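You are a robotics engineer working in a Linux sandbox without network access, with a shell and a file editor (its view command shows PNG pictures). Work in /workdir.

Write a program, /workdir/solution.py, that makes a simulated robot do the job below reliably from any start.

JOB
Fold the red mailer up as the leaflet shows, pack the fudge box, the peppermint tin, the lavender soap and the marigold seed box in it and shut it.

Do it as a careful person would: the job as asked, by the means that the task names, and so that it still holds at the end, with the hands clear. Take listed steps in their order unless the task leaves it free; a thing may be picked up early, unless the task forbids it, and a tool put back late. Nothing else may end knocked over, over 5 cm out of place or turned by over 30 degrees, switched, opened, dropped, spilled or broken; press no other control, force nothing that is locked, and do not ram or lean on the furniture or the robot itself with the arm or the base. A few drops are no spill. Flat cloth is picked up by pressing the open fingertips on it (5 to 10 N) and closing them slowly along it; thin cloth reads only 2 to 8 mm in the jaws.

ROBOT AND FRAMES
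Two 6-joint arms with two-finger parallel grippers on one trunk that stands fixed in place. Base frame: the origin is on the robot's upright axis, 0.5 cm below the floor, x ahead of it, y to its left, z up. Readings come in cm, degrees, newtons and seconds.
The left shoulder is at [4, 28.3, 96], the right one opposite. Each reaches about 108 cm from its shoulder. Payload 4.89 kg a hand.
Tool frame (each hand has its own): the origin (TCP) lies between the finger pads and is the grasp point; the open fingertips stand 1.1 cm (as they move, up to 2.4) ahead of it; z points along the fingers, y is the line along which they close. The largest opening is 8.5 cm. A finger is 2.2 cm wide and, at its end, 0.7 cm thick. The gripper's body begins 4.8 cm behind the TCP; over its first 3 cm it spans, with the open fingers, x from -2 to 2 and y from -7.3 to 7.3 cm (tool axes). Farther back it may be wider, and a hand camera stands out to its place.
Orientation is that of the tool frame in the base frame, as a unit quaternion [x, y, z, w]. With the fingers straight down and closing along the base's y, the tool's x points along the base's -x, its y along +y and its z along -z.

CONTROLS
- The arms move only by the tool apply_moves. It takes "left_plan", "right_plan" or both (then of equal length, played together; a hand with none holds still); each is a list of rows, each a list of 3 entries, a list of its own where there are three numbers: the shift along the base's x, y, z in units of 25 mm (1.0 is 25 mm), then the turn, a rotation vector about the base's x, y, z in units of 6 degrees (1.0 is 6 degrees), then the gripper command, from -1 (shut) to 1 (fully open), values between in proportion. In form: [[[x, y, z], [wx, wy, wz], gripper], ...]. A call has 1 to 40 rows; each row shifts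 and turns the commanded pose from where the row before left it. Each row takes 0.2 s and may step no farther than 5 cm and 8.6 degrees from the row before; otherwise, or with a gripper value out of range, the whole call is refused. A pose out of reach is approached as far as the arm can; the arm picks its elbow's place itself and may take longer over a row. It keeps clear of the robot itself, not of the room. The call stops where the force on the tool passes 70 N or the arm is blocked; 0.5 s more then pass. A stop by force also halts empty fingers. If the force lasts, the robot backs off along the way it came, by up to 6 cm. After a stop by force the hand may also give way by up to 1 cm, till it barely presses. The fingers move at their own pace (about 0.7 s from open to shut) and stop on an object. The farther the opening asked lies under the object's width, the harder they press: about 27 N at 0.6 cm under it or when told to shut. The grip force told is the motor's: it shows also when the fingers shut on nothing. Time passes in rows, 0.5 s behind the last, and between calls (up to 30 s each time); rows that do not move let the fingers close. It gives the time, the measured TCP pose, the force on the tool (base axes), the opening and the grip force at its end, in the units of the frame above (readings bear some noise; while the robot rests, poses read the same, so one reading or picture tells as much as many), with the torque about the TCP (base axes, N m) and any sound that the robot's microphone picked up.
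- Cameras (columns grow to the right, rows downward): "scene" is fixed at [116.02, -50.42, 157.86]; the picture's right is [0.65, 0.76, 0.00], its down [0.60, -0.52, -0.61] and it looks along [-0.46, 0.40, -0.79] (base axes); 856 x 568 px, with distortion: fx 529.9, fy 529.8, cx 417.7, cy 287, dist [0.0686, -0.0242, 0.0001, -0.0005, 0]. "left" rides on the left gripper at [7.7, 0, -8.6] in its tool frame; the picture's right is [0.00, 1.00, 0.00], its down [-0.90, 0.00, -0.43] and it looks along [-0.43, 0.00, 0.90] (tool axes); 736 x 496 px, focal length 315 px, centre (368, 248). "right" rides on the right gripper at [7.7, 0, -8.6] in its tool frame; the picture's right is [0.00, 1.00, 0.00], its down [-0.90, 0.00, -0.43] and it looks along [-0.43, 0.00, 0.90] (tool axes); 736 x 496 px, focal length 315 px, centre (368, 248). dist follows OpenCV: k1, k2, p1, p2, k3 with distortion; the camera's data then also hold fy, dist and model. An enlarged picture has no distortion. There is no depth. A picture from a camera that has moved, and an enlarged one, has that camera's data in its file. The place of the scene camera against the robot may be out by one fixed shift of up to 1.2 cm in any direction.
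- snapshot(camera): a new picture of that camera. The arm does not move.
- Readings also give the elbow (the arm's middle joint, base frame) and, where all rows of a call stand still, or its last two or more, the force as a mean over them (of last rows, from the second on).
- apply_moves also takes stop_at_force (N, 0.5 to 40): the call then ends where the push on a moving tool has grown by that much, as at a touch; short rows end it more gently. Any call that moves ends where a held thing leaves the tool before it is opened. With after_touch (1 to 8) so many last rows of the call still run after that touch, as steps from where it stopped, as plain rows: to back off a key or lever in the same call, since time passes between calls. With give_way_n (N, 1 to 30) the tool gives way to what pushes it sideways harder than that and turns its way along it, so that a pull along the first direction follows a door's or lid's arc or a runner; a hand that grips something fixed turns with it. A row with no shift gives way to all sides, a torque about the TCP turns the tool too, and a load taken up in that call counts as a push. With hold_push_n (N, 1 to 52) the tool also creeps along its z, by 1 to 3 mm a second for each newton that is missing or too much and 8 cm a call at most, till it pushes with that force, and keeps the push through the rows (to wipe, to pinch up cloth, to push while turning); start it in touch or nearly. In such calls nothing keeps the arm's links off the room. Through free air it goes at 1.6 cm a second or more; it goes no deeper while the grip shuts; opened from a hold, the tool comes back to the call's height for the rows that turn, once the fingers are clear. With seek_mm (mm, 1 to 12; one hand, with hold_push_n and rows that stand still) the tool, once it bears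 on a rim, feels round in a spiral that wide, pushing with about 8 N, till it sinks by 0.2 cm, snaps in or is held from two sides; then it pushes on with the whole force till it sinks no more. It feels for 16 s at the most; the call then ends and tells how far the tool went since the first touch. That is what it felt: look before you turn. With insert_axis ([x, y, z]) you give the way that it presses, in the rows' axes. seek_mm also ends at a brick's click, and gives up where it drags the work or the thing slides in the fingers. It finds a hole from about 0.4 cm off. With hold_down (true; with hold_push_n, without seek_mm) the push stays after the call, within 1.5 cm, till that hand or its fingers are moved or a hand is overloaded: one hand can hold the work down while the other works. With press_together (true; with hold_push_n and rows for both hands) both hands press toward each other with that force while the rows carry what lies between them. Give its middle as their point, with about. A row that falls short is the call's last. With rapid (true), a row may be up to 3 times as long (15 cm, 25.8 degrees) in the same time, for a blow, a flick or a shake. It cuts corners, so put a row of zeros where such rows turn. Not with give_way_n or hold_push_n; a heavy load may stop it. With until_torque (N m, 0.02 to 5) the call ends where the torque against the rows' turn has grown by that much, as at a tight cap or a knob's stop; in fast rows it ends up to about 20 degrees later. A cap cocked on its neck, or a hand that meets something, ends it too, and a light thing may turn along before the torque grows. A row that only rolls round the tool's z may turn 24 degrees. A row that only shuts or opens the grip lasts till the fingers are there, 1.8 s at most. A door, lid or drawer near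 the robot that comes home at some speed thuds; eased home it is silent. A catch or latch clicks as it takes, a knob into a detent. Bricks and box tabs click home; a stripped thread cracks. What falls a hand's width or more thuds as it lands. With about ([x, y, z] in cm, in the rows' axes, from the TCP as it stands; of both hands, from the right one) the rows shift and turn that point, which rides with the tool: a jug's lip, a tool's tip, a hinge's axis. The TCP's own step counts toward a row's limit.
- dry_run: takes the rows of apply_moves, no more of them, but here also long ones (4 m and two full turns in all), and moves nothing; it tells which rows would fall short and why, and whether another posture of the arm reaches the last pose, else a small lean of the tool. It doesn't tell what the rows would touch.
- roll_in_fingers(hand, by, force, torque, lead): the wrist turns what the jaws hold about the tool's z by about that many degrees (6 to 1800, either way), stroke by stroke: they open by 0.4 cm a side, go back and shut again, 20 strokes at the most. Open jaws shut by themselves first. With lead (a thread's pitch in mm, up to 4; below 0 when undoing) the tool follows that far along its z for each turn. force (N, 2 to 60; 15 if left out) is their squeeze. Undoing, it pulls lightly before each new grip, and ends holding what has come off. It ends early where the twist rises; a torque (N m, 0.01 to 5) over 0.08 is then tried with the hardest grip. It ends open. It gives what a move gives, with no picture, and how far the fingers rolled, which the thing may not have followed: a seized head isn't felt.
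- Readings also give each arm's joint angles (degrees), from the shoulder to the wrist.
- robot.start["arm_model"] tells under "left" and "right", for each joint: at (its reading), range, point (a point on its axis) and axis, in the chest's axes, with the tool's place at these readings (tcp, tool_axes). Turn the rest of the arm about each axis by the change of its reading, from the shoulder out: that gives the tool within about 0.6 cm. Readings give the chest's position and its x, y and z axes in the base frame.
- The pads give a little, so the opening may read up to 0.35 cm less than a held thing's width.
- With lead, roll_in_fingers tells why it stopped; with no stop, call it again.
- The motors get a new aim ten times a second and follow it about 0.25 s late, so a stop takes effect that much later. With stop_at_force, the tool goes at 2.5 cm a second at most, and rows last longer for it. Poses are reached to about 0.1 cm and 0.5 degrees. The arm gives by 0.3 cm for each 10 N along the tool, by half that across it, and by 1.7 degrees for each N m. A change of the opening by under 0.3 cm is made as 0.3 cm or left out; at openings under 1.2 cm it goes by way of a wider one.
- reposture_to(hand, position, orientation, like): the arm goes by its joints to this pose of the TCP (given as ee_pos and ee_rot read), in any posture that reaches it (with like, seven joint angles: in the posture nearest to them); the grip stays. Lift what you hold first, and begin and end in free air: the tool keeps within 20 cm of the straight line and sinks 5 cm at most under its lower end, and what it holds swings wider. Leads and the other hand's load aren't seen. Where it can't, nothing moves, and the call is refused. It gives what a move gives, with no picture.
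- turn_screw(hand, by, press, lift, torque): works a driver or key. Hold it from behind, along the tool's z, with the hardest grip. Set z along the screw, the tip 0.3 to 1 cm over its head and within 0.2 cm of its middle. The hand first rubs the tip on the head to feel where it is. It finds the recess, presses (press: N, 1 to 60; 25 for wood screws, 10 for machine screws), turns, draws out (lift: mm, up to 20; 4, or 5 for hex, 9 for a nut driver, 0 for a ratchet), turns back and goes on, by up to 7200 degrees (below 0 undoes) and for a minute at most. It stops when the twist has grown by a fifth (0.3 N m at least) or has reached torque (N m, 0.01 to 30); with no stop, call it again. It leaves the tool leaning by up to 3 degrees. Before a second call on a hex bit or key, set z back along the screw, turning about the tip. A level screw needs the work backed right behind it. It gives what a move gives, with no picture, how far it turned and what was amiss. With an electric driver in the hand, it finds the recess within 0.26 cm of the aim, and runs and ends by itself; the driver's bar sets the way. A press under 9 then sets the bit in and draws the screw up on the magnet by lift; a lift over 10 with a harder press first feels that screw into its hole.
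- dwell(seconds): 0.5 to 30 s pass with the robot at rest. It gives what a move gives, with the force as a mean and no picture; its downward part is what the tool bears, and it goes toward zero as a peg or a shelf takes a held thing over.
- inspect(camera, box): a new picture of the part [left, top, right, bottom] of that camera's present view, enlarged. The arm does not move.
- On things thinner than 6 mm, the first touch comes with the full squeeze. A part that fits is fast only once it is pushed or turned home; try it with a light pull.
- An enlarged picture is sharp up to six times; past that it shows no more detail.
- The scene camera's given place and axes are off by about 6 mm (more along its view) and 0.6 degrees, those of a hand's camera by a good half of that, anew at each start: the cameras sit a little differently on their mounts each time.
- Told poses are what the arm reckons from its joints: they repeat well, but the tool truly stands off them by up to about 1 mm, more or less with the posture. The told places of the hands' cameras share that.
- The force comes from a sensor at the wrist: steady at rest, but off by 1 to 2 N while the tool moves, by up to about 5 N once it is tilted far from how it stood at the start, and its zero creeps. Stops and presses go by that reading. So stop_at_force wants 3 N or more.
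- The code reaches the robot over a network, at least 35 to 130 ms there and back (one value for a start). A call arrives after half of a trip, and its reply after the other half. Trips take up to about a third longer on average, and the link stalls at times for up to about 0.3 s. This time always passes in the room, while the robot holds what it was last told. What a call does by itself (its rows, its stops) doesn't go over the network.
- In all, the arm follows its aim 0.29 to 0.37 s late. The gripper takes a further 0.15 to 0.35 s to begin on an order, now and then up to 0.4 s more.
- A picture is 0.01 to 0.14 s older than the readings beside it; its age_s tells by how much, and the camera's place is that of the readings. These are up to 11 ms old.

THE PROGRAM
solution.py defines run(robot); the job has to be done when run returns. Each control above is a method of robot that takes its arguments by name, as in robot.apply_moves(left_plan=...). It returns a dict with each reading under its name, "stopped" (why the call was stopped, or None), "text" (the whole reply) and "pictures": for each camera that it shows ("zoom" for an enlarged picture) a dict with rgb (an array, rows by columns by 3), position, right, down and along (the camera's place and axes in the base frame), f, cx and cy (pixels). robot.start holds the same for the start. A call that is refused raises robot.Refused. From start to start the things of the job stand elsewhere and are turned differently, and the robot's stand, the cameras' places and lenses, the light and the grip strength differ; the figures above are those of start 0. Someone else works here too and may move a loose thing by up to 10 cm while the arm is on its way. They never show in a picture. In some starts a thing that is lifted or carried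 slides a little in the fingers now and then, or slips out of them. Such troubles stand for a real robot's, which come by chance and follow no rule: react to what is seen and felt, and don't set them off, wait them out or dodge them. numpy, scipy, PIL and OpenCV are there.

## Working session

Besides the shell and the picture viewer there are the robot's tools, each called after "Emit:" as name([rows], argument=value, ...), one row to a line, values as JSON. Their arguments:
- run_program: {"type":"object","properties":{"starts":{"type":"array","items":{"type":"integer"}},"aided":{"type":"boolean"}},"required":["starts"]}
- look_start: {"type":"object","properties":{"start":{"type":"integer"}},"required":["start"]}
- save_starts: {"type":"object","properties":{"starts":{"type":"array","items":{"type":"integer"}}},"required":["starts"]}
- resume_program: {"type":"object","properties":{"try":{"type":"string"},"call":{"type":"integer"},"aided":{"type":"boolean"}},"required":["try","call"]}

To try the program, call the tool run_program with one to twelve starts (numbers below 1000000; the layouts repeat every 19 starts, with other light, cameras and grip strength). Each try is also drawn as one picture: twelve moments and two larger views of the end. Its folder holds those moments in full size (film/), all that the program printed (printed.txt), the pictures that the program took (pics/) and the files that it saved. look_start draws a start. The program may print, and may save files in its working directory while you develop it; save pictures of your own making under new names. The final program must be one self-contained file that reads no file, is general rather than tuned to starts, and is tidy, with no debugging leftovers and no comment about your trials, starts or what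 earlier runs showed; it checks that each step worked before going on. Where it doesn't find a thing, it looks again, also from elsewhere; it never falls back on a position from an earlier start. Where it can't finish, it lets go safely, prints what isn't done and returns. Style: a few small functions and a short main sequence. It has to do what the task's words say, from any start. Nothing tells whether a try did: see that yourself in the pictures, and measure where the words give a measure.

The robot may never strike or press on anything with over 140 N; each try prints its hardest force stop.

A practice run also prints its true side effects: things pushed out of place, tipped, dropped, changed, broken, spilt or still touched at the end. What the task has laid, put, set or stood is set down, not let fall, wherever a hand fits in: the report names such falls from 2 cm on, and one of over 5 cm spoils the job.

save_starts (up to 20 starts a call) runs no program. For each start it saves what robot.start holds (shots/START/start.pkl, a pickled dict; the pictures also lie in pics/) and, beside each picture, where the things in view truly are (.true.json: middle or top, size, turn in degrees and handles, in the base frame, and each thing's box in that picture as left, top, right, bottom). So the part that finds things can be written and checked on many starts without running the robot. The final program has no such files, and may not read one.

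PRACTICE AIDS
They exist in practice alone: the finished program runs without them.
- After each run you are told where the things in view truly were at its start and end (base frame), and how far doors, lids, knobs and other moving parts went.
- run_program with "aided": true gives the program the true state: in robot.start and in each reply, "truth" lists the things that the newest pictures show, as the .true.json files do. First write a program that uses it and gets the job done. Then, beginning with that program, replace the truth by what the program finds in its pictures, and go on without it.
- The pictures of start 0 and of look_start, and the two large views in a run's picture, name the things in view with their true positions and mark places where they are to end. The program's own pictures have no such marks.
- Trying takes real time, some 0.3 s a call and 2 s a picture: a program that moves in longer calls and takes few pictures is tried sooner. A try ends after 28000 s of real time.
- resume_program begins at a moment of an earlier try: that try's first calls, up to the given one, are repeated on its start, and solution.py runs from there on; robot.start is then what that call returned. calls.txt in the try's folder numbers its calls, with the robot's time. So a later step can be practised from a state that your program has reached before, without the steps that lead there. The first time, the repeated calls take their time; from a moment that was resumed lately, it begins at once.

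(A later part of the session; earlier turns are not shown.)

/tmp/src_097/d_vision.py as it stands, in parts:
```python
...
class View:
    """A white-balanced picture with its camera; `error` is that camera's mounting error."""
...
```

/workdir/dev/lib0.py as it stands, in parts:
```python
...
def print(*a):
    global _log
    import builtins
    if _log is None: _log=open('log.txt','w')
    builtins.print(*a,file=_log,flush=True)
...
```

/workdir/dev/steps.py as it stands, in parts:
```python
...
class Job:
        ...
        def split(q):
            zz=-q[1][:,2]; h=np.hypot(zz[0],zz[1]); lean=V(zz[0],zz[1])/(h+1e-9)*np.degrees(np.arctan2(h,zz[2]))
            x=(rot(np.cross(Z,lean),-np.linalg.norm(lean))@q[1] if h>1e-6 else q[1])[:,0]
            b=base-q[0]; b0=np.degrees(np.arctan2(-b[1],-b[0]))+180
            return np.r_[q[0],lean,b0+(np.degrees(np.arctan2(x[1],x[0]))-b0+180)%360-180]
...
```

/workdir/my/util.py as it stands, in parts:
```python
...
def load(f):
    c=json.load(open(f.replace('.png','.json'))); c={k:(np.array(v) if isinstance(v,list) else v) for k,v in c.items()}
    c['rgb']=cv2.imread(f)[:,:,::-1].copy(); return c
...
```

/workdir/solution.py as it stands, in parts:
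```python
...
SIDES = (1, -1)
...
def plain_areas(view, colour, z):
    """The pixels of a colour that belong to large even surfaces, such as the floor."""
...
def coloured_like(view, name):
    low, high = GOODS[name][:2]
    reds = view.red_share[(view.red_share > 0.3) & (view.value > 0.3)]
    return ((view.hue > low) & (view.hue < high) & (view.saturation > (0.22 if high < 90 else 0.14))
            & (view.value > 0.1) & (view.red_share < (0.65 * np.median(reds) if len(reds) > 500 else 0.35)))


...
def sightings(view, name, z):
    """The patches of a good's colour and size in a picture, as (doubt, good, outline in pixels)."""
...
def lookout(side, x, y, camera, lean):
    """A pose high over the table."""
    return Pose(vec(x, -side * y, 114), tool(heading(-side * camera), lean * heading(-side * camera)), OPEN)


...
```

Emit:
run_program(starts=[241,242,243,244,245,246,247,248,249,251,256,259], aided=false)

```text
start 241: the program ran to its end; ended at 1605 s after 853 calls; force stops 0; side effects: none; picture: runs/098_start241/film.png
truly, at the start (base frame, cm): red mailer middle [62.1, 5.6, 73.7], turned -171.0 degrees; fudge box middle [31.7, -17.3, 74.6], turned 98.0 degrees; red mailer inside top [62.2, 5.2, 73.9], turned -171.0 degrees; peppermint tin middle [41.3, -7.0, 74.4], turned -176.0 degrees; lavender soap middle [87.1, -11.4, 74.5], turned 130.0 degrees; marigold seed box middle [97.3, 0.1, 74.5], turned 81.0 degrees; red mailer right lid wing middle [54.5, -13.3, 73.7], turned to 0.0 degrees (shut 90.0, open 0.0); red mailer tuck flap middle [66.2, -19.8, 73.7], turned to -0.0 degrees (shut 90.0, open 0.0); mailer leaflet middle [71.5, 31.5, 86.9], turned -1.0 degrees; red mailer lid middle [64.9, -11.6, 73.7], turned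 to -0.0 degrees (shut 90.0, open 0.0); red mailer right back ear middle [52.2, -4.7, 73.7], turned to 0.0 degrees (shut 90.0, open 0.0); red mailer back wall middle [63.5, -3.1, 73.7], turned to -0.0 degrees (shut 90.0, open 0.0); red mailer front wall middle [60.8, 14.3, 73.7], turned to 0.0 degrees (shut 90.0, open 0.0); red mailer left front ear middle [72.1, 16.0, 73.7], turned to -0.0 degrees (shut 90.0, open 0.0); red mailer left lid wing middle [75.3, -10.0, 73.7], turned to 0.0 degrees (shut 90.0, open 0.0); red mailer left outer wall middle [74.5, 7.6, 73.7], turned to -0.0 degrees (shut 90.0, open 0.0)
truly, at the end (base frame, cm): red mailer middle [55.5, -4.9, 73.7], turned -47.0 degrees; mailer leaflet middle [71.5, 31.5, 86.9], turned -1.0 degrees; note d piano key middle [54.7, 64.5, 74.4], turned -86.0 degrees
truly, parts that move: red mailer right lid wing turns from 90 (shut) to 0 (open) degrees: 0 at the start, 0 to 161.7 on the way, 92.5 at the end; red mailer tuck flap turns from 90 (shut) to 0 (open) degrees: -0 at the start, -0 to 114 on the way, 88.1 at the end; red mailer lid turns from 90 (shut) to 0 (open) degrees: -0 at the start, -5.8 to 91.5 on the way, 91.5 at the end; red mailer right back ear turns from 90 (shut) to 0 (open) degrees: 0 at the start, -58.2 to 144.4 on the way, 89.5 at the end; red mailer back wall turns from 90 (shut) to 0 (open) degrees: -0 at the start, -0 to 156 on the way, 90.9 at the end; red mailer front wall turns from 90 (shut) to 0 (open) degrees: 0 at the start, 0 to 155 on the way, 89.4 at the end; red mailer left front ear turns from 90 (shut) to 0 (open) degrees: -0 at the start, -58.5 to 158.1 on the way, 89.5 at the end; red mailer left lid wing turns from 90 (shut) to 0 (open) degrees: 0 at the start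, 0 to 160.2 on the way, 93 at the end

start 242: the program ran to its end; ended at 1360 s after 717 calls; force stops 0; side effects: none; picture: runs/098_start242/film.png
truly, at the start (base frame, cm): red mailer middle [58.1, -49.9, 75.0], turned -31.0 degrees; fudge box middle [46.5, -18.3, 75.9], turned 9.0 degrees; red mailer inside top [58.3, -49.6, 75.1], turned -31.0 degrees; peppermint tin middle [57.1, -20.5, 75.7], turned 172.0 degrees; lavender soap middle [93.9, -58.4, 75.9], turned -160.0 degrees; marigold seed box middle [77.4, -76.0, 75.7], turned -101.0 degrees; red mailer left front ear middle [43.8, -51.5, 75.0], turned to -0.0 degrees (shut 90.0, open 0.0); red mailer front wall middle [53.7, -57.5, 75.0], turned to 0.0 degrees (shut 90.0, open 0.0); red mailer left outer wall middle [47.4, -43.6, 75.0], turned to -0.0 degrees (shut 90.0, open 0.0); red mailer left wall top middle [44.4, -41.8, 75.0], turned to 0.0 degrees (shut 90.0, open 0.0); red mailer left inner wall middle [41.4, -40.0, 75.0], turned to 0.0 degrees (shut 90.0, open 0.0); red mailer left back ear middle [52.7, -36.6, 75.0], turned to 0.0 degrees (shut 90.0, open 0.0); red mailer left lid wing middle [58.0, -29.5, 75.0], turned to 0.0 degrees (shut 90.0, open 0.0); red mailer back wall middle [62.6, -42.3, 75.0], turned to -0.0 degrees (shut 90.0, open 0.0); red mailer right front ear middle [63.6, -63.2, 75.0], turned to -0.0 degrees (shut 90.0, open 0.0); red mailer right outer wall middle [68.9, -56.3, 75.0], turned to -0.0 degrees (shut 90.0, open 0.0)
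truly, at the end (base frame, cm): red mailer right wall top middle [57.1, -19.3, 81.3], turned to 92.0 degrees (shut 90.0, open 0.0); red mailer right outer wall middle [57.2, -19.6, 78.2], turned to 89.6 degrees (shut 90.0, open 0.0); red mailer right lid wing middle [57.2, -18.4, 78.7], turned to 92.9 degrees (shut 90.0, open 0.0); red mailer right inner wall middle [57.1, -18.9, 78.2], turned to 87.4 degrees (shut 90.0, open 0.0)
truly, parts that move: red mailer left front ear turns from 90 (shut) to 0 (open) degrees: -0 at the start, -64.2 to 160.3 on the way, 89.5 at the end; red mailer front wall turns from 90 (shut) to 0 (open) degrees: 0 at the start, 0 to 156.8 on the way, 89.4 at the end; red mailer left outer wall turns from 90 (shut) to 0 (open) degrees: -0 at the start, -0 to 90.4 on the way, 89.6 at the end; red mailer left wall top turns from 90 (shut) to 0 (open) degrees: 0 at the start, -0.1 to 98.3 on the way, 93.7 at the end; red mailer left inner wall turns from 90 (shut) to 0 (open) degrees: 0 at the start, -0.1 to 110.3 on the way, 85.7 at the end; red mailer left back ear turns from 90 (shut) to 0 (open) degrees: 0 at the start, -53.4 to 147.8 on the way, 89.5 at the end; red mailer left lid wing turns from 90 (shut) to 0 (open) degrees: 0 at the start, 0 to 160.3 on the way, 92 at the end; red mailer back wall turns from 90 (shut) to 0 (open) degrees: -0 at the start, -0 to 154.5 on the way, 91 at the end

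start 243: the program ran to its end; ended at 1619 s after 876 calls; force stops 1, the hardest at 70 N; side effects: none; picture: runs/098_start243/film.png
truly, at the start (base frame, cm): red mailer middle [67.7, -5.6, 73.7], turned -9.0 degrees; fudge box middle [41.2, -14.4, 74.5], turned 69.0 degrees; red mailer inside top [67.8, -5.2, 73.8], turned -9.0 degrees; peppermint tin middle [40.9, 14.2, 74.4], turned 110.0 degrees; lavender soap middle [102.8, 0.6, 74.5], turned -70.0 degrees; marigold seed box middle [95.5, 11.9, 74.4], turned 49.0 degrees; red mailer left lid wing middle [59.9, 13.3, 73.7], turned to 0.0 degrees (shut 90.0, open 0.0); red mailer left back ear middle [57.6, 4.7, 73.7], turned to 0.0 degrees (shut 90.0, open 0.0); mailer leaflet middle [68.4, 38.2, 86.8], turned 4.0 degrees; red mailer lid middle [70.3, 11.7, 73.7], turned to -0.0 degrees (shut 90.0, open 0.0); red mailer tuck flap middle [71.6, 19.8, 73.7], turned to -0.0 degrees (shut 90.0, open 0.0); red mailer left inner wall middle [48.5, -2.6, 73.7], turned to 0.0 degrees (shut 90.0, open 0.0); red mailer left wall top middle [51.9, -3.2, 73.7], turned to 0.0 degrees (shut 90.0, open 0.0); red mailer left outer wall middle [55.3, -3.7, 73.7], turned to -0.0 degrees (shut 90.0, open 0.0); red mailer back wall middle [69.0, 3.1, 73.7], turned to -0.0 degrees (shut 90.0, open 0.0); red mailer right lid wing middle [80.7, 10.1, 73.7], turned to 0.0 degrees (shut 90.0, open 0.0)
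truly, at the end (base frame, cm): mailer leaflet middle [68.6, 40.2, 86.8], turned 8.0 degrees
truly, parts that move: red mailer left lid wing turns from 90 (shut) to 0 (open) degrees: 0 at the start, 0 to 163 on the way, 94 at the end; red mailer left back ear turns from 90 (shut) to 0 (open) degrees: 0 at the start, -51.4 to 149.6 on the way, 89.5 at the end; red mailer lid turns from 90 (shut) to 0 (open) degrees: -0 at the start, -5.7 to 91.4 on the way, 91.4 at the end; red mailer tuck flap turns from 90 (shut) to 0 (open) degrees: -0 at the start, -0 to 113.9 on the way, 88.1 at the end; red mailer left inner wall turns from 90 (shut) to 0 (open) degrees: 0 at the start, 0 to 102.8 on the way, 86.3 at the end; red mailer left wall top turns from 90 (shut) to 0 (open) degrees: 0 at the start, 0 to 98.2 on the way, 93.1 at the end; red mailer left outer wall turns from 90 (shut) to 0 (open) degrees: -0 at the start, -0 to 90.4 on the way, 89.6 at the end; red mailer back wall turns from 90 (shut) to 0 (open) degrees: -0 at the start, -0 to 154 on the way, 91 at the end

start 244: the program ran to its end; ended at 1338 s after 708 calls; force stops 0; side effects: none; picture: runs/098_start244/film.png
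truly, at the start (base frame, cm): red mailer middle [65.3, -7.9, 74.0], turned 2.0 degrees; fudge box middle [36.1, -20.1, 74.8], turned -16.0 degrees; red mailer inside top [65.3, -7.5, 74.1], turned 2.0 degrees; peppermint tin middle [43.9, 4.2, 74.7], turned 127.0 degrees; lavender soap middle [105.0, -12.7, 74.8], turned -98.0 degrees; marigold seed box middle [93.5, -3.9, 74.8], turned -144.0 degrees; mailer leaflet middle [69.8, 32.5, 87.1], turned -2.0 degrees; red mailer tuck flap middle [64.2, 17.8, 74.0], turned to -0.0 degrees (shut 90.0, open 0.0); red mailer lid middle [64.6, 9.6, 74.0], turned to -0.0 degrees (shut 90.0, open 0.0); red mailer left lid wing middle [54.0, 9.2, 74.0], turned to 0.0 degrees (shut 90.0, open 0.0); red mailer right lid wing middle [75.1, 10.0, 74.0], turned to 0.0 degrees (shut 90.0, open 0.0); red mailer back wall middle [64.9, 0.9, 74.0], turned to -0.0 degrees (shut 90.0, open 0.0); red mailer left back ear middle [53.4, 0.3, 74.0], turned to 0.0 degrees (shut 90.0, open 0.0); red mailer front wall middle [65.7, -16.6, 74.0], turned to 0.0 degrees (shut 90.0, open 0.0); red mailer left front ear middle [54.2, -17.0, 74.0], turned to -0.0 degrees (shut 90.0, open 0.0); red mailer right back ear middle [76.4, 1.3, 74.0], turned to 0.0 degrees (shut 90.0, open 0.0)
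truly, at the end (base frame, cm): mailer leaflet middle [69.8, 32.5, 87.1], turned -2.0 degrees; brass thumb nut middle [68.9, 56.6, 74.6], turned -180.0 degrees
truly, parts that move: red mailer tuck flap turns from 90 (shut) to 0 (open) degrees: -0 at the start, -0 to 114.3 on the way, 88.1 at the end; red mailer lid turns from 90 (shut) to 0 (open) degrees: -0 at the start, -2.7 to 91.4 on the way, 91.4 at the end; red mailer left lid wing turns from 90 (shut) to 0 (open) degrees: 0 at the start, 0 to 161.7 on the way, 92.8 at the end; red mailer right lid wing turns from 90 (shut) to 0 (open) degrees: 0 at the start, 0 to 161.6 on the way, 92.5 at the end; red mailer back wall turns from 90 (shut) to 0 (open) degrees: -0 at the start, -0 to 154.5 on the way, 91 at the end; red mailer left back ear turns from 90 (shut) to 0 (open) degrees: 0 at the start, -53.2 to 147.2 on the way, 89.5 at the end; red mailer front wall turns from 90 (shut) to 0 (open) degrees: 0 at the start, 0 to 154.3 on the way, 89.4 at the end; red mailer left front ear turns from 90 (shut) to 0 (open) degrees: -0 at the start, -56 to 158.4 on the way, 89.5 at the end

start 245: the program ran to its end; ended at 1346 s after 749 calls; force stops 0; side effects: none; picture: runs/098_start245/film.png
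truly, at the start (base frame, cm): red mailer middle [54.5, 0.7, 73.8], turned -109.0 degrees; fudge box middle [34.1, -12.2, 74.6], turned 161.0 degrees; red mailer inside top [54.8, 0.6, 74.0], turned -109.0 degrees; peppermint tin middle [37.5, 14.6, 74.5], turned 40.0 degrees; lavender soap middle [94.4, 14.3, 74.7], turned -48.0 degrees; marigold seed box middle [105.2, -10.5, 74.5], turned 95.0 degrees; red mailer right lid wing middle [67.5, -15.0, 73.8], turned to 0.0 degrees (shut 90.0, open 0.0); mailer leaflet middle [72.0, 36.1, 86.9], turned -4.0 degrees; red mailer right back ear middle [58.9, -13.0, 73.8], turned to 0.0 degrees (shut 90.0, open 0.0); red mailer right inner wall middle [48.1, -17.7, 73.8], turned to -0.0 degrees (shut 90.0, open 0.0); red mailer left inner wall middle [60.8, 19.0, 73.8], turned to 0.0 degrees (shut 90.0, open 0.0); red mailer left front ear middle [50.0, 14.4, 73.8], turned to -0.0 degrees (shut 90.0, open 0.0); red mailer left wall top middle [59.7, 15.8, 73.8], turned to 0.0 degrees (shut 90.0, open 0.0); red mailer right wall top middle [49.2, -14.4, 73.8], turned to -0.0 degrees (shut 90.0, open 0.0); red mailer left outer wall middle [58.6, 12.5, 73.8], turned to -0.0 degrees (shut 90.0, open 0.0); red mailer tuck flap middle [78.8, -7.8, 73.8], turned to -0.0 degrees (shut 90.0, open 0.0)
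truly, at the end (base frame, cm): mailer leaflet middle [72.0, 36.1, 86.9], turned -4.0 degrees
truly, parts that move: red mailer right lid wing turns from 90 (shut) to 0 (open) degrees: 0 at the start, 0 to 161.5 on the way, 92.4 at the end; red mailer right back ear turns from 90 (shut) to 0 (open) degrees: 0 at the start, -68.4 to 150.4 on the way, 89.5 at the end; red mailer right inner wall turns from 90 (shut) to 0 (open) degrees: -0 at the start, -0 to 110.1 on the way, 88 at the end; red mailer left inner wall turns from 90 (shut) to 0 (open) degrees: 0 at the start, 0 to 109.4 on the way, 85.6 at the end; red mailer left front ear turns from 90 (shut) to 0 (open) degrees: -0 at the start, -60.1 to 159 on the way, 89.5 at the end; red mailer left wall top turns from 90 (shut) to 0 (open) degrees: 0 at the start, 0 to 98.3 on the way, 93.7 at the end; red mailer right wall top turns from 90 (shut) to 0 (open) degrees: -0 at the start, -0.5 to 98 on the way, 91.3 at the end; red mailer left outer wall turns from 90 (shut) to 0 (open) degrees: -0 at the start, -0 to 90.4 on the way, 89.6 at the end

start 246: the program ran to its end; ended at 1616 s after 861 calls; force stops 1, the hardest at 70 N; side effects: none; picture: runs/098_start246/film.png
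truly, at the start (base frame, cm): red mailer middle [61.7, -35.9, 74.0], turned -56.0 degrees; fudge box middle [35.1, -15.0, 74.8], turned 168.0 degrees; red mailer inside top [62.1, -35.6, 74.1], turned -56.0 degrees; peppermint tin middle [44.7, 0.7, 74.8], turned 1.0 degrees; lavender soap middle [92.7, -58.3, 74.8], turned 131.0 degrees; marigold seed box middle [90.3, -36.5, 74.7], turned -142.0 degrees; red mailer right front ear middle [61.1, -50.2, 74.0], turned to -0.0 degrees (shut 90.0, open 0.0); red mailer front wall middle [54.5, -40.8, 74.0], turned to 0.0 degrees (shut 90.0, open 0.0); red mailer right outer wall middle [68.8, -46.2, 74.0], turned to -0.0 degrees (shut 90.0, open 0.0); red mailer left lid wing middle [70.2, -17.3, 74.0], turned to 0.0 degrees (shut 90.0, open 0.0); red mailer right wall top middle [70.7, -49.1, 74.0], turned to 0.0 degrees (shut 90.0, open 0.0); red mailer left back ear middle [62.4, -21.5, 74.0], turned to 0.0 degrees (shut 90.0, open 0.0); red mailer right inner wall middle [72.7, -51.9, 74.0], turned to 0.0 degrees (shut 90.0, open 0.0); red mailer left front ear middle [48.1, -31.3, 74.0], turned to -0.0 degrees (shut 90.0, open 0.0); red mailer left inner wall middle [50.8, -19.8, 74.0], turned to 0.0 degrees (shut 90.0, open 0.0); mailer leaflet middle [90.6, -5.9, 87.1], turned -47.0 degrees
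truly, at the end (base frame, cm): 
truly, parts that move: red mailer right front ear turns from 90 (shut) to 0 (open) degrees: -0 at the start, -62.8 to 161 on the way, 89.5 at the end; red mailer front wall turns from 90 (shut) to 0 (open) degrees: 0 at the start, 0 to 156.3 on the way, 89.3 at the end; red mailer right outer wall turns from 90 (shut) to 0 (open) degrees: -0 at the start, -0.5 to 90.4 on the way, 89.6 at the end; red mailer left lid wing turns from 90 (shut) to 0 (open) degrees: 0 at the start, 0 to 161.4 on the way, 92.6 at the end; red mailer right wall top turns from 90 (shut) to 0 (open) degrees: 0 at the start, -0.5 to 97.5 on the way, 91.7 at the end; red mailer left back ear turns from 90 (shut) to 0 (open) degrees: 0 at the start, -46.4 to 144.4 on the way, 89.5 at the end; red mailer right inner wall turns from 90 (shut) to 0 (open) degrees: 0 at the start, 0 to 110.1 on the way, 87.6 at the end; red mailer left front ear turns from 90 (shut) to 0 (open) degrees: -0 at the start, -62.8 to 160.1 on the way, 89.5 at the end

start 247: the program ran to its end; ended at 1350 s after 729 calls; force stops 0; side effects: none; picture: runs/098_start247/film.png
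truly, at the start (base frame, cm): red mailer middle [69.3, -11.0, 74.7], turned -24.0 degrees; fudge box middle [27.6, -10.3, 75.5], turned 25.0 degrees; red mailer inside top [69.5, -10.7, 74.8], turned -24.0 degrees; peppermint tin middle [47.9, 10.3, 75.4], turned 142.0 degrees; lavender soap middle [107.8, -23.0, 75.6], turned -62.0 degrees; marigold seed box middle [97.4, -13.9, 75.5], turned -35.0 degrees; mailer leaflet middle [69.9, 28.2, 87.8], turned -7.0 degrees; red mailer left front ear middle [55.3, -14.1, 74.7], turned to -0.0 degrees (shut 90.0, open 0.0); red mailer front wall middle [65.7, -19.0, 74.7], turned to 0.0 degrees (shut 90.0, open 0.0); red mailer left lid wing middle [67.0, 9.2, 74.7], turned to 0.0 degrees (shut 90.0, open 0.0); red mailer left back ear middle [62.5, 1.6, 74.7], turned to 0.0 degrees (shut 90.0, open 0.0); red mailer left outer wall middle [57.9, -5.8, 74.7], turned to -0.0 degrees (shut 90.0, open 0.0); red mailer left wall top middle [54.8, -4.4, 74.7], turned to 0.0 degrees (shut 90.0, open 0.0); red mailer right front ear middle [76.2, -23.7, 74.7], turned to -0.0 degrees (shut 90.0, open 0.0); red mailer left inner wall middle [51.7, -3.0, 74.7], turned to 0.0 degrees (shut 90.0, open 0.0); red mailer lid middle [76.6, 4.9, 74.7], turned to -0.0 degrees (shut 90.0, open 0.0)
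truly, at the end (base frame, cm): mailer leaflet middle [69.9, 28.2, 87.8], turned -7.0 degrees; black piano key middle [64.2, 54.8, 75.9], turned -96.0 degrees
truly, parts that move: red mailer left front ear turns from 90 (shut) to 0 (open) degrees: -0 at the start, -59.8 to 158.7 on the way, 89.5 at the end; red mailer front wall turns from 90 (shut) to 0 (open) degrees: 0 at the start, 0 to 155.4 on the way, 89.4 at the end; red mailer left lid wing turns from 90 (shut) to 0 (open) degrees: 0 at the start, 0 to 161.2 on the way, 93.6 at the end; red mailer left back ear turns from 90 (shut) to 0 (open) degrees: 0 at the start, -68.1 to 145.2 on the way, 89.5 at the end; red mailer left outer wall turns from 90 (shut) to 0 (open) degrees: -0 at the start, -0 to 90.4 on the way, 89.6 at the end; red mailer left wall top turns from 90 (shut) to 0 (open) degrees: 0 at the start, -0.1 to 98.1 on the way, 92.5 at the end; red mailer right front ear turns from 90 (shut) to 0 (open) degrees: -0 at the start, -59.8 to 160.3 on the way, 89.5 at the end; red mailer left inner wall turns from 90 (shut) to 0 (open) degrees: 0 at the start, -0.1 to 110.2 on the way, 86.9 at the end

start 248: the program ran to its end; ended at 1444 s after 759 calls; force stops 0; side effects: none; picture: runs/098_start248/film.png
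truly, at the start (base frame, cm): red mailer middle [72.5, -5.5, 73.9], turned -10.0 degrees; fudge box middle [33.3, 6.1, 74.8], turned 86.0 degrees; red mailer inside top [72.6, -5.1, 74.0], turned -10.0 degrees; peppermint tin middle [44.1, -11.5, 74.7], turned 99.0 degrees; lavender soap middle [96.2, 6.9, 74.8], turned 144.0 degrees; marigold seed box middle [103.5, -3.6, 74.7], turned 76.0 degrees; mailer leaflet middle [74.1, 36.5, 87.0], turned -6.0 degrees; red mailer left lid wing middle [65.2, 13.6, 73.9], turned to 0.0 degrees (shut 90.0, open 0.0); red mailer front wall middle [70.9, -14.1, 73.9], turned to 0.0 degrees (shut 90.0, open 0.0); red mailer right front ear middle [82.3, -16.1, 73.9], turned to -0.0 degrees (shut 90.0, open 0.0); red mailer tuck flap middle [77.0, 19.8, 73.9], turned to -0.0 degrees (shut 90.0, open 0.0); red mailer left front ear middle [59.6, -12.0, 73.9], turned to -0.0 degrees (shut 90.0, open 0.0); red mailer lid middle [75.6, 11.7, 73.9], turned to -0.0 degrees (shut 90.0, open 0.0); red mailer left back ear middle [62.7, 5.1, 73.9], turned to 0.0 degrees (shut 90.0, open 0.0); red mailer right outer wall middle [84.8, -7.7, 73.9], turned to -0.0 degrees (shut 90.0, open 0.0); red mailer right wall top middle [88.2, -8.3, 73.9], turned to 0.0 degrees (shut 90.0, open 0.0)
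truly, at the end (base frame, cm): mailer leaflet middle [74.1, 36.5, 87.0], turned -6.0 degrees
truly, parts that move: red mailer left lid wing turns from 90 (shut) to 0 (open) degrees: 0 at the start, 0 to 160.8 on the way, 93.7 at the end; red mailer front wall turns from 90 (shut) to 0 (open) degrees: 0 at the start, 0 to 154.8 on the way, 89.4 at the end; red mailer right front ear turns from 90 (shut) to 0 (open) degrees: -0 at the start, -57.9 to 158.9 on the way, 89.5 at the end; red mailer tuck flap turns from 90 (shut) to 0 (open) degrees: -0 at the start, -0 to 113.4 on the way, 88.2 at the end; red mailer left front ear turns from 90 (shut) to 0 (open) degrees: -0 at the start, -57.9 to 162.3 on the way, 89.5 at the end; red mailer lid turns from 90 (shut) to 0 (open) degrees: -0 at the start, -11.5 to 91.4 on the way, 91.4 at the end; red mailer left back ear turns from 90 (shut) to 0 (open) degrees: 0 at the start, -68.7 to 149.2 on the way, 89.5 at the end; red mailer right outer wall turns from 90 (shut) to 0 (open) degrees: -0 at the start, -0.2 to 90.4 on the way, 89.6 at the end

start 249: the program ran to its end; ended at 1462 s after 771 calls; force stops 0; side effects: none; picture: runs/098_start249/film.png
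truly, at the start (base frame, cm): red mailer middle [69.4, -14.2, 74.6], turned -43.0 degrees; fudge box middle [42.9, 11.1, 75.5], turned 129.0 degrees; red mailer inside top [69.7, -13.9, 74.8], turned -43.0 degrees; peppermint tin middle [68.3, 14.9, 75.3], turned -149.0 degrees; lavender soap middle [91.8, -31.8, 75.4], turned -92.0 degrees; marigold seed box middle [103.8, -39.2, 75.4], turned 35.0 degrees; red mailer left inner wall middle [55.2, -1.0, 74.6], turned to 0.0 degrees (shut 90.0, open 0.0); red mailer left wall top middle [57.7, -3.3, 74.6], turned to 0.0 degrees (shut 90.0, open 0.0); red mailer left back ear middle [66.9, 0.0, 74.6], turned to 0.0 degrees (shut 90.0, open 0.0); red mailer left outer wall middle [60.3, -5.7, 74.6], turned to -0.0 degrees (shut 90.0, open 0.0); red mailer front wall middle [63.4, -20.6, 74.6], turned to 0.0 degrees (shut 90.0, open 0.0); red mailer left lid wing middle [73.7, 5.7, 74.6], turned to 0.0 degrees (shut 90.0, open 0.0); red mailer right front ear middle [71.9, -28.4, 74.6], turned to -0.0 degrees (shut 90.0, open 0.0); red mailer left front ear middle [55.1, -12.7, 74.6], turned to -0.0 degrees (shut 90.0, open 0.0); red mailer back wall middle [75.4, -7.8, 74.6], turned to -0.0 degrees (shut 90.0, open 0.0); red mailer right outer wall middle [78.5, -22.8, 74.6], turned to -0.0 degrees (shut 90.0, open 0.0)
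truly, at the end (base frame, cm): 
truly, parts that move: red mailer left inner wall turns from 90 (shut) to 0 (open) degrees: 0 at the start, 0 to 108.7 on the way, 88 at the end; red mailer left wall top turns from 90 (shut) to 0 (open) degrees: 0 at the start, 0 to 98.1 on the way, 91.3 at the end; red mailer left back ear turns from 90 (shut) to 0 (open) degrees: 0 at the start, -67.7 to 146.5 on the way, 89.5 at the end; red mailer left outer wall turns from 90 (shut) to 0 (open) degrees: -0 at the start, -0 to 90.4 on the way, 89.6 at the end; red mailer front wall turns from 90 (shut) to 0 (open) degrees: 0 at the start, 0 to 155.6 on the way, 89.3 at the end; red mailer left lid wing turns from 90 (shut) to 0 (open) degrees: 0 at the start, 0 to 161.5 on the way, 93.8 at the end; red mailer right front ear turns from 90 (shut) to 0 (open) degrees: -0 at the start, -60.4 to 158.8 on the way, 89.5 at the end; red mailer left front ear turns from 90 (shut) to 0 (open) degrees: -0 at the start, -60.4 to 161.6 on the way, 89.5 at the end

start 251: the program ran to its end; ended at 1370 s after 733 calls; force stops 0; side effects: none; picture: runs/098_start251/film.png
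truly, at the start (base frame, cm): red mailer middle [66.6, -9.6, 74.7], turned -13.0 degrees; fudge box middle [34.7, -2.3, 75.6], turned 23.0 degrees; red mailer inside top [66.7, -9.2, 74.9], turned -13.0 degrees; peppermint tin middle [50.5, 12.4, 75.4], turned -73.0 degrees; lavender soap middle [94.9, 3.5, 75.6], turned -106.0 degrees; marigold seed box middle [96.2, -8.4, 75.5], turned -112.0 degrees; mailer leaflet middle [74.1, 35.8, 87.8], turned -6.0 degrees; red mailer tuck flap middle [72.3, 15.5, 74.7], turned to -0.0 degrees (shut 90.0, open 0.0); red mailer left lid wing middle [60.2, 9.8, 74.7], turned to 0.0 degrees (shut 90.0, open 0.0); red mailer left front ear middle [53.5, -15.5, 74.7], turned to -0.0 degrees (shut 90.0, open 0.0); red mailer front wall middle [64.7, -18.1, 74.7], turned to 0.0 degrees (shut 90.0, open 0.0); red mailer lid middle [70.5, 7.4, 74.7], turned to -0.0 degrees (shut 90.0, open 0.0); red mailer left back ear middle [57.3, 1.4, 74.7], turned to 0.0 degrees (shut 90.0, open 0.0); red mailer left outer wall middle [54.4, -6.8, 74.7], turned to -0.0 degrees (shut 90.0, open 0.0); red mailer left wall top middle [51.0, -6.0, 74.7], turned to 0.0 degrees (shut 90.0, open 0.0); red mailer right front ear middle [75.9, -20.6, 74.7], turned to -0.0 degrees (shut 90.0, open 0.0)
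truly, at the end (base frame, cm): mailer leaflet middle [74.1, 35.8, 87.8], turned -6.0 degrees
truly, parts that move: red mailer tuck flap turns from 90 (shut) to 0 (open) degrees: -0 at the start, -0 to 115.4 on the way, 88.2 at the end; red mailer left lid wing turns from 90 (shut) to 0 (open) degrees: 0 at the start, 0 to 161.5 on the way, 92.7 at the end; red mailer left front ear turns from 90 (shut) to 0 (open) degrees: -0 at the start, -60.2 to 158.3 on the way, 89.5 at the end; red mailer front wall turns from 90 (shut) to 0 (open) degrees: 0 at the start, 0 to 155.5 on the way, 89.4 at the end; red mailer lid turns from 90 (shut) to 0 (open) degrees: -0 at the start, -3.1 to 91.4 on the way, 91.4 at the end; red mailer left back ear turns from 90 (shut) to 0 (open) degrees: 0 at the start, -52.9 to 143.6 on the way, 89.5 at the end; red mailer left outer wall turns from 90 (shut) to 0 (open) degrees: -0 at the start, -0 to 90.3 on the way, 89.6 at the end; red mailer left wall top turns from 90 (shut) to 0 (open) degrees: 0 at the start, 0 to 98.2 on the way, 92.6 at the end

start 256: the program ran to its end; ended at 765 s after 431 calls; force stops 0; side effects: none; picture: runs/098_start256/film.png
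truly, at the start (base frame, cm): red mailer middle [70.5, -40.2, 74.7], turned -123.0 degrees; fudge box middle [79.7, 3.7, 75.6], turned 54.0 degrees; red mailer inside top [70.8, -40.4, 74.8], turned -123.0 degrees; peppermint tin middle [75.8, -5.4, 75.5], turned -6.0 degrees; lavender soap middle [73.3, -66.4, 75.5], turned -54.0 degrees; marigold seed box middle [71.6, -81.5, 75.4], turned -171.0 degrees; red mailer right front ear middle [56.9, -45.1, 74.7], turned to -0.0 degrees (shut 90.0, open 0.0); red mailer right inner wall middle [59.8, -56.4, 74.7], turned to 0.0 degrees (shut 90.0, open 0.0); red mailer right wall top middle [61.7, -53.6, 74.7], turned to 0.0 degrees (shut 90.0, open 0.0); red mailer right outer wall middle [63.6, -50.7, 74.7], turned to -0.0 degrees (shut 90.0, open 0.0); red mailer front wall middle [63.1, -35.4, 74.7], turned to 0.0 degrees (shut 90.0, open 0.0); red mailer left front ear middle [69.5, -25.9, 74.7], turned to -0.0 degrees (shut 90.0, open 0.0); red mailer right back ear middle [71.4, -54.6, 74.7], turned to 0.0 degrees (shut 90.0, open 0.0)
truly, at the end (base frame, cm): red mailer middle [70.5, -40.2, 74.7], turned -123.0 degrees; fudge box middle [79.7, 3.7, 75.6], turned 54.0 degrees; red mailer inside top [70.8, -40.4, 74.8], turned -123.0 degrees; peppermint tin middle [75.8, -5.4, 75.5], turned -6.0 degrees; lavender soap middle [73.3, -66.4, 75.5], turned -54.0 degrees; marigold seed box middle [71.6, -81.5, 75.4], turned -171.0 degrees; red mailer right front ear middle [56.9, -45.1, 74.7], turned to 0.0 degrees (shut 90.0, open 0.0); red mailer right outer wall middle [63.6, -50.7, 74.7], turned to 0.0 degrees (shut 90.0, open 0.0); red mailer right wall top middle [61.7, -53.6, 74.7], turned to -0.0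 degrees (shut 90.0, open 0.0); red mailer front wall middle [63.1, -35.4, 74.7], turned to 0.0 degrees (shut 90.0, open 0.0); red mailer right inner wall middle [59.8, -56.4, 74.7], turned to -0.0 degrees (shut 90.0, open 0.0)
truly, parts that move: red mailer right front ear turns from 90 (shut) to 0 (open) degrees: -0 at the start, -0 to -0 on the way, 0 at the end; red mailer right inner wall turns from 90 (shut) to 0 (open) degrees: 0 at the start, 0 to 0 on the way, -0 at the end; red mailer right wall top turns from 90 (shut) to 0 (open) degrees: 0 at the start, 0 to 0 on the way, -0 at the end; red mailer right outer wall turns from 90 (shut) to 0 (open) degrees: -0 at the start, -0 to -0 on the way, 0 at the end; red mailer front wall turns from 90 (shut) to 0 (open) degrees: 0 at the start, 0 to 0 on the way, 0 at the end; red mailer left front ear turns from 90 (shut) to 0 (open) degrees: -0 at the start, -0 to -0 on the way, 0 at the end; red mailer right back ear turns from 90 (shut) to 0 (open) degrees: 0 at the start, 0 to 0 on the way, 0 at the end; red mailer back wall turns from 90 (shut) to 0 (open) degrees: -0 at the start, -0 to -0 on the way, -0 at the end
Stopped because the goods could not be moved out of the way. Not done: the front wall, the back wall, the left ears, the right ears, raising the right side, raising the left side, locking the right side, locking the left side, the right lid wing, the left lid wing, the tuck flap, packing the fudge box, packing the peppermint tin, packing the lavender soap, packing the marigold seed box, shutting the lid.

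start 259: the program ran to its end; ended at 1530 s after 850 calls; force stops 1, the hardest at 70 N; side effects: none; picture: runs/098_start259/film.png
truly, at the start (base frame, cm): red mailer middle [64.2, -28.5, 74.2], turned 15.0 degrees; fudge box middle [44.6, -4.8, 75.0], turned -112.0 degrees; red mailer inside top [64.0, -28.1, 74.4], turned 15.0 degrees; peppermint tin middle [32.0, -23.0, 75.0], turned -24.0 degrees; lavender soap middle [94.2, -35.1, 75.1], turned 33.0 degrees; marigold seed box middle [103.3, -9.2, 74.9], turned -49.0 degrees; red mailer left front ear middle [55.3, -39.8, 74.2], turned to -0.0 degrees (shut 90.0, open 0.0); mailer leaflet middle [67.0, 15.2, 87.3], turned -5.0 degrees; red mailer left wall top middle [48.7, -32.6, 74.2], turned to 0.0 degrees (shut 90.0, open 0.0); red mailer left inner wall middle [45.4, -33.5, 74.2], turned to 0.0 degrees (shut 90.0, open 0.0); red mailer left outer wall middle [52.1, -31.7, 74.2], turned to -0.0 degrees (shut 90.0, open 0.0); red mailer front wall middle [66.4, -37.0, 74.2], turned to 0.0 degrees (shut 90.0, open 0.0); red mailer tuck flap middle [57.5, -3.6, 74.2], turned to -0.0 degrees (shut 90.0, open 0.0); red mailer left back ear middle [50.8, -23.1, 74.2], turned to 0.0 degrees (shut 90.0, open 0.0); red mailer lid middle [59.6, -11.6, 74.2], turned to -0.0 degrees (shut 90.0, open 0.0); red mailer right lid wing middle [69.8, -8.9, 74.2], turned to 0.0 degrees (shut 90.0, open 0.0)
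truly, at the end (base frame, cm): note d piano key middle [61.7, 47.1, 74.9], turned -96.0 degrees; black piano key middle [63.6, 41.4, 75.4], turned -96.0 degrees; note a piano key middle [62.2, 52.4, 74.9], turned -96.0 degrees; black piano key middle [65.2, 57.6, 75.4], turned -96.0 degrees; red mailer right wall top middle [58.2, -15.2, 80.5], turned to 92.0 degrees (shut 90.0, open 0.0); brass thumb nut middle [74.5, 44.6, 74.9], turned 174.0 degrees
truly, parts that move: red mailer left front ear turns from 90 (shut) to 0 (open) degrees: -0 at the start, -61 to 158.6 on the way, 89.5 at the end; red mailer left wall top turns from 90 (shut) to 0 (open) degrees: 0 at the start, 0 to 98.2 on the way, 93.7 at the end; red mailer left inner wall turns from 90 (shut) to 0 (open) degrees: 0 at the start, 0 to 107.4 on the way, 85.7 at the end; red mailer left outer wall turns from 90 (shut) to 0 (open) degrees: -0 at the start, -0 to 90.4 on the way, 89.6 at the end; red mailer front wall turns from 90 (shut) to 0 (open) degrees: 0 at the start, 0 to 155.8 on the way, 89.3 at the end; red mailer tuck flap turns from 90 (shut) to 0 (open) degrees: -0 at the start, -0 to 115.3 on the way, 88.2 at the end; red mailer left back ear turns from 90 (shut) to 0 (open) degrees: 0 at the start, -53.9 to 145.6 on the way, 89.5 at the end; red mailer lid turns from 90 (shut) to 0 (open) degrees: -0 at the start, -4.8 to 91.4 on the way, 91.4 at the end
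```

```bash
cd /workdir; cmp solution.py /tmp/final_098.py && echo same; ls runs/098_start256/pics | grep png | head -40 | tr '\n' ' '; echo; for s in 243 246 259; do grep -v -E 'apply_moves$|dwell$|snapshot$' runs/098_start$s/calls.txt | head -3; done
```

```text
same
000_left.png 000_right.png 000_scene.png 006_scene.png 007_left.png 008_right.png 012_scene.png 013_left.png 014_right.png 022_scene.png 023_left.png 024_right.png 030_scene.png 031_left.png 032_right.png 039_scene.png 040_left.png 041_right.png 051_right.png 055_scene.png 056_left.png 057_right.png 061_right.png 065_scene.png 066_left.png 067_right.png 071_right.png 075_scene.png 076_left.png 077_right.png 081_right.png 085_scene.png 086_left.png 087_right.png 091_right.png 094_scene.png 095_left.png 096_right.png 099_right.png 103_scene.png 
```

```bash
cd /workdir; P=runs/098_start256/pics; python3 my/mont.py /tmp/m.png 3 0.7 $P/006_scene.png $P/007_left.png $P/008_right.png $P/051_right.png $P/055_scene.png $P/061_right.png; python3 -c "
import json
for n in ('051','061'):
    j=json.load(open('$P/'+n+'_right.json'));print({k:j[k] for k in ('position','along')})"; sed -n '/^class Good/,$p' src/e_things.py; sed -n '/^GOODS/,/^class Good/p' src/e_things.py
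```

```text
{'position': [72.47, -6.98, 92.62], 'along': [0.3967, 0.5936, -0.7003]}
{'position': [72.8, -7.05, 92.66], 'along': [0.3862, 0.6009, -0.6998]}
class Good(Frame):
    """One of the things to pack: a block with its length along x."""

    def __init__(self, name, origin, yaw=0.0, size=(6.5, 4.1, 1.9)):
        super().__init__(origin, yaw)
        self.name, self.size = name, np.array(size)

    def corners(self):
        return self.outward(grid([-0.5, 0.5], [-0.5, 0.5], [0, 1]) * self.size)

    def cloud(self):
        return self.outward(grid(np.linspace(-0.5, 0.5, 7), np.linspace(-0.5, 0.5, 5), [0.5, 1]) * self.size)


def plain_areas(view, colour, z):
    """The pixels of a colour that belong to large even surfaces, such as the floor."""
    shades = np.log(view.rgb + 0.1)
    slope = norm(np.dstack([ndimage.gaussian_gradient_magnitude(shades[..., k], 1.0) for k in range(3)]))
    parts, _ = ndimage.label(ndimage.binary_opening(colour & (slope < max(0.02, 2.5 * np.median(slope)))))
    largest_good = 60 * (view.picture["f"] / (view.place()[0][2] - z)) ** 2
    return ndimage.binary_dilation((np.bincount(parts.ravel()) > largest_good)[parts] & (parts > 0), iterations=2)


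def coloured_like(view, name):
    low, high = GOODS[name][:2]
    reds = view.red_share[(view.red_share > 0.3) & (view.value > 0.3)]
    return ((view.hue > low) & (view.hue < high) & (view.saturation > (0.22 if high < 90 else 0.14))
            & (view.value > 0.1) & (view.red_share < (0.65 * np.median(reds) if len(reds) > 500 else 0.35)))


def patches(view, name, z):
    """The solid patches of a good's colour, and for the tin also the thin rim that is left where its lid glares."""
    colour = coloured_like(view, name)
    colour = ndimage.binary_closing(colour & ~plain_areas(view, colour, z), iterations=3)
    for mask in [ndimage.binary_opening(colour, iterations=3)] + [colour] * (name == "peppermint tin"):
        parts, _ = ndimage.label(mask, np.ones((3, 3)))
        yield from (parts == label for label in np.flatnonzero(np.bincount(parts.ravel()) > 60)[1:])


def sightings(view, name, z):
    """The patches of a good's colour and size in a picture, as (doubt, good, outline in pixels)."""
    hue, brightness = GOODS[name][2:]
    for patch in patches(view, name, z):
        outline = cv2.convexHull(np.int32(np.argwhere(patch)[:, ::-1]))[:, 0]
        middle, sides, turn = cv2.minAreaRect(np.float32(view.on_plane(outline, z + 1)[:, :2]))
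        length, width = max(sides), min(sides)
        if 4.5 < length < 12 and 3 < width < 9:
            around = ndimage.binary_dilation(patch, iterations=10) & ~ndimage.binary_dilation(patch, iterations=4)
            shade = np.median(view.value[patch]) / np.percentile(view.value[around], 85)
            hollow = max(0, 1 - ndimage.binary_fill_holes(patch).sum() / cv2.contourArea(outline))
            doubt = norm([(length - 7.2) / 2, (width - 5) / 2, hollow * (8 if name in CARTONS else 2),
                          (np.median(view.hue[patch]) - hue) / 10, (shade - brightness) / 0.25])
            yield doubt, Good(name, vec(*middle, z), turn + 90 * (sides[0] < sides[1])), outline


def fit_good(good, view, outline):
    """The block whose silhouette best matches an outline in a picture, and how unlike a good that makes it."""
    directions = np.array([heading(angle)[:2] for angle in range(0, 360, 6)]).T

    def block(values):
        return Good(good.name, vec(*values[:2], good.origin[2]), values[2], values[3:])

    def misfit(values):
        gaps = (view.project(block(values).corners()) @ directions).max(0) - (outline @ directions).max(0) - 0.7
        return np.r_[gaps / view.scale(good.origin), (values[3:] - good.size) * [0.15, 0.25, 0.8]]

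    fit = min((least_squares(misfit, [*good.origin[:2], good.yaw + turn, *good.size], loss="soft_l1", f_scale=0.1)
               for turn in (0, 45, 90, 135)), key=lambda fit: fit.cost)
    return block(fit.x), norm([*(fit.x[3:] - [6.3, 3.9, 1.9]) / [0.9, 0.7, 0.8], fit.fun[:-3].std() / 0.2])


GOODS = {"fudge box": (8, 44, 25, 0.55), "peppermint tin": (125, 190, 158, 0.7),
         "lavender soap": (232, 290, 259, 0.85), "marigold seed box": (28, 68, 46, 0.95)}
CARTONS = ("fudge box", "marigold seed box")


class Good(Frame):
```

View /tmp/m.png

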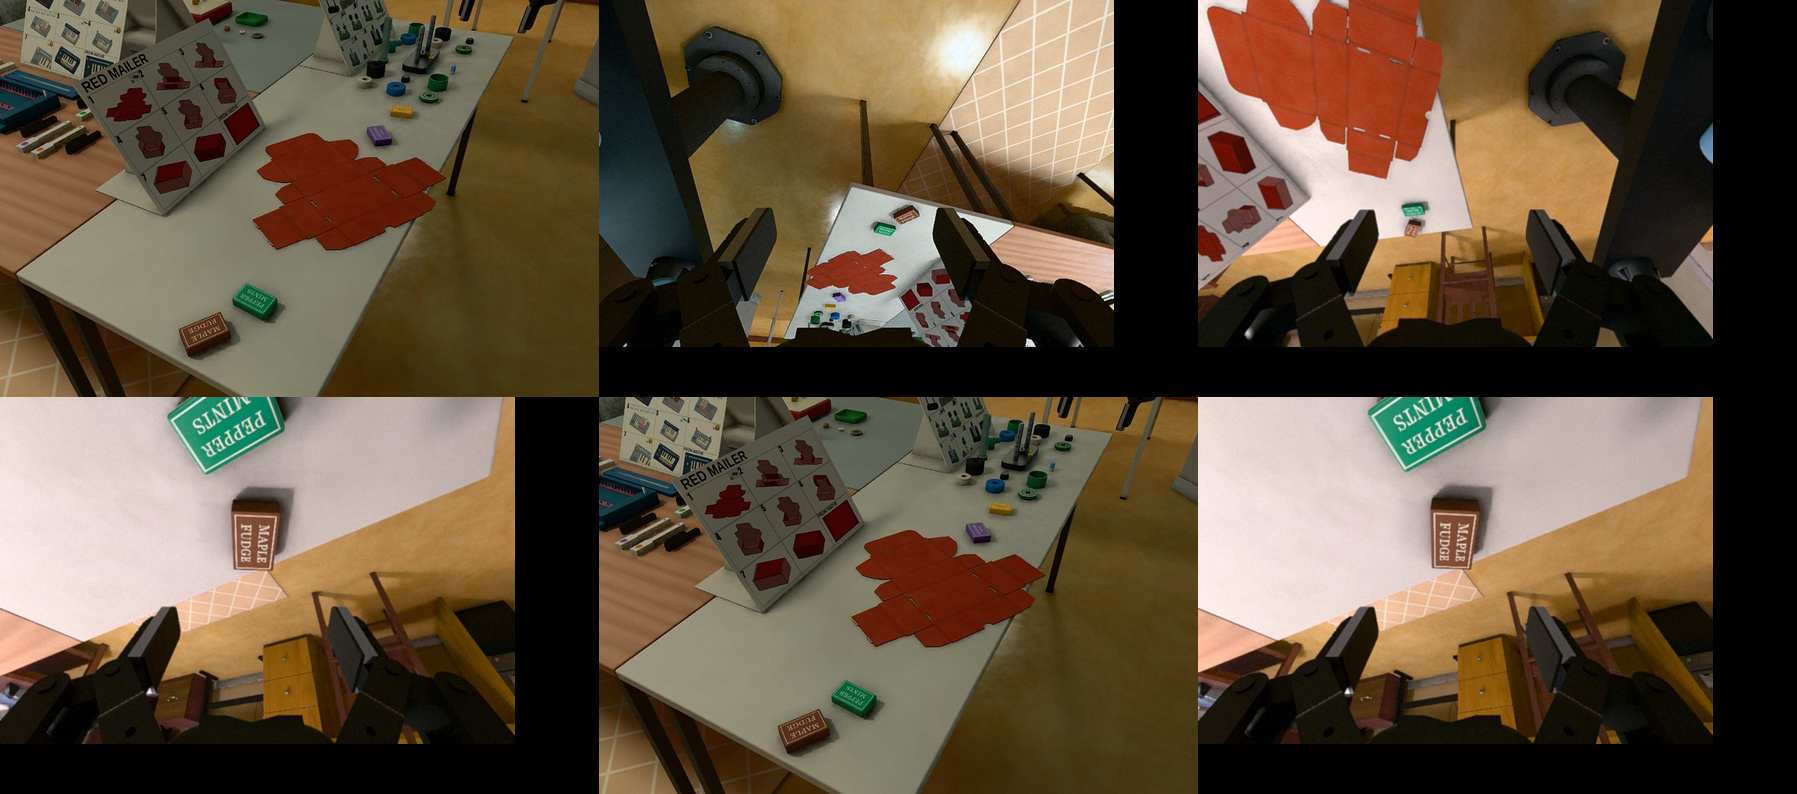

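```bash
cd /workdir; sed -n '/^class View/,/^def /p' src/d_vision.py | head -48; ls my; cat > /tmp/t256.py <<'E'
import sys,json; sys.path.insert(0,'/workdir')
from solution import *
def load(f):
    j=json.load(open(f+'.json')); j['rgb']=cv2.imread(f+'.png')[...,::-1].copy()
    far={s:lookout(s,-30,60,105,15) for s in SIDES}
    return View(f.split('_')[-1],j,np.zeros(6),far)
if __name__=='__main__':
    v=load('runs/098_start256/pics/051_right')
    c=coloured_like(v,'fudge box'); p=plain_areas(v,c,74.5)
    for n,(x,y) in dict(top=(340,190),side=(360,155),floor=(500,260),rug=(385,262),table=(200,200)).items(): print(n,[round(float(np.median(a[y-2:y+3,x-2:x+3])),2) for a in (v.hue,v.saturation,v.value,v.red_share)])
    im=np.zeros(c.shape+(3,),np.uint8); im[c]=(255,255,255); im[c&p]=(255,0,0)
    cv2.imwrite('/tmp/m.png',np.hstack([v.picture['rgb'][100:350,200:550,::-1],im[100:350,200:550]]))
    print([(round(d,1),g.origin.round()) for d,g,_ in sightings(v,'fudge box',74.5)])
E
python3 /tmp/t256.py
```

```text
class View:
    """A white-balanced picture with its camera; `error` is that camera's mounting error."""

    def __init__(self, camera, picture, error, hands):
        self.camera, self.picture, self.error = camera, picture, error
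        rgb = cv2.GaussianBlur(np.asarray(picture["rgb"], np.float32), (0, 0), 0.7)
        pale = rgb[rgb.min(2) >= 0.72 * rgb.max(2)]
        white = np.median(pale[pale[:, 1] >= np.percentile(pale[:, 1], 60)], 0) + 1
        self.rgb = rgb = (rgb / white).astype(np.float32)
        red, green, blue = rgb.transpose(2, 0, 1)
        hue, _, self.value = cv2.split(cv2.cvtColor(rgb, cv2.COLOR_RGB2HSV))
        self.hue = (hue + 50) % 360 - 50
        self.saturation = np.ptp(rgb, axis=2) / (self.value + 0.05)
        self.redness = red - green - abs(green - blue)
        self.red_share = self.redness / (red + 0.05)
        position, axes = self.place()
        rows, columns = np.mgrid[2:len(red):4, 2:len(red.T):4]
        rays = np.dstack([columns - picture["cx"], rows - picture["cy"], 0 * rows + picture["f"]]) @ axes
        robot = np.any([hides(side, pose, position, rays) for side, pose in hands.items()], 0)
        self.robot = cv2.resize(np.uint8(robot), red.shape[::-1]) > 0
        self.pale = (self.saturation < 0.14) & (self.value > 0.4) & ~self.robot

    def place(self, error=None):
        """The camera's position and its axes as rows."""
        error = self.error if error is None else error
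        axes = np.array([self.picture[key] for key in ("right", "down", "along")])
        return self.picture["position"] + error[:3] @ axes, rot(error[3:]) @ axes

    def project(self, points, error=None):
        """Column and row of base-frame points."""
        picture, (position, axes) = self.picture, self.place(error)
        local = (points - position) @ axes.T
        x, y = (local[..., k] / np.maximum(local[..., 2], 0.5) for k in (0, 1))
        k1, k2, p1, p2, k3 = picture.get("dist", np.zeros(5))
        r = np.minimum(x * x + y * y, 1.2)
        bulge = 1 + k1 * r + k2 * r ** 2 + k3 * r ** 3
        x, y = (x * bulge + 2 * p1 * x * y + p2 * (r + 2 * x * x), y * bulge + 2 * p2 * x * y + p1 * (r + 2 * y * y))
        fx, fy = picture["f"], picture.get("fy", picture["f"])
        return np.stack([picture["cx"] + fx * x, picture["cy"] + fy * y], -1) - 0.5

    def on_plane(self, pixels, z):
        """The points at the height z that these pixels show."""
        (position, axes), aimed = self.place(), pixels - np.array([self.picture["cx"], self.picture["cy"]])
        for _ in range(4):
            rays = np.c_[aimed, np.full(len(aimed), self.picture["f"])] @ axes
            aimed = aimed + pixels - self.project(position + rays)
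        return position + rays * (z - position[2]) / np.minimum(rays[:, 2:], -1)

a.png
build.py
crop.py
ed.py
fake.py
geo.py
gset.pkl
gset.py
lg.sh
lint.py
locs.py
model.py
mont.py
off.py
rb.py
rect.py
res.py
rooms.pkl
rs.py
rt.sh
scenes0.jpg
scenes12.jpg
scenes18.jpg
scenes6.jpg
show.sh
sq.py
sum.sh
sv.py
sw.py
t2.py
tab.py
tm.py
top.py
tp.py
tr.sh
tv.py
util.py
wg.py
wrap.py
top [19.22, 0.44, 0.54, 0.16]
side [26.48, 0.62, 0.2, 0.07]
floor [39.09, 0.51, 0.74, -0.15]
rug [30.88, 0.3, 0.92, -0.01]
table [265.3, 0.01, 0.99, -0.01]
[]
```

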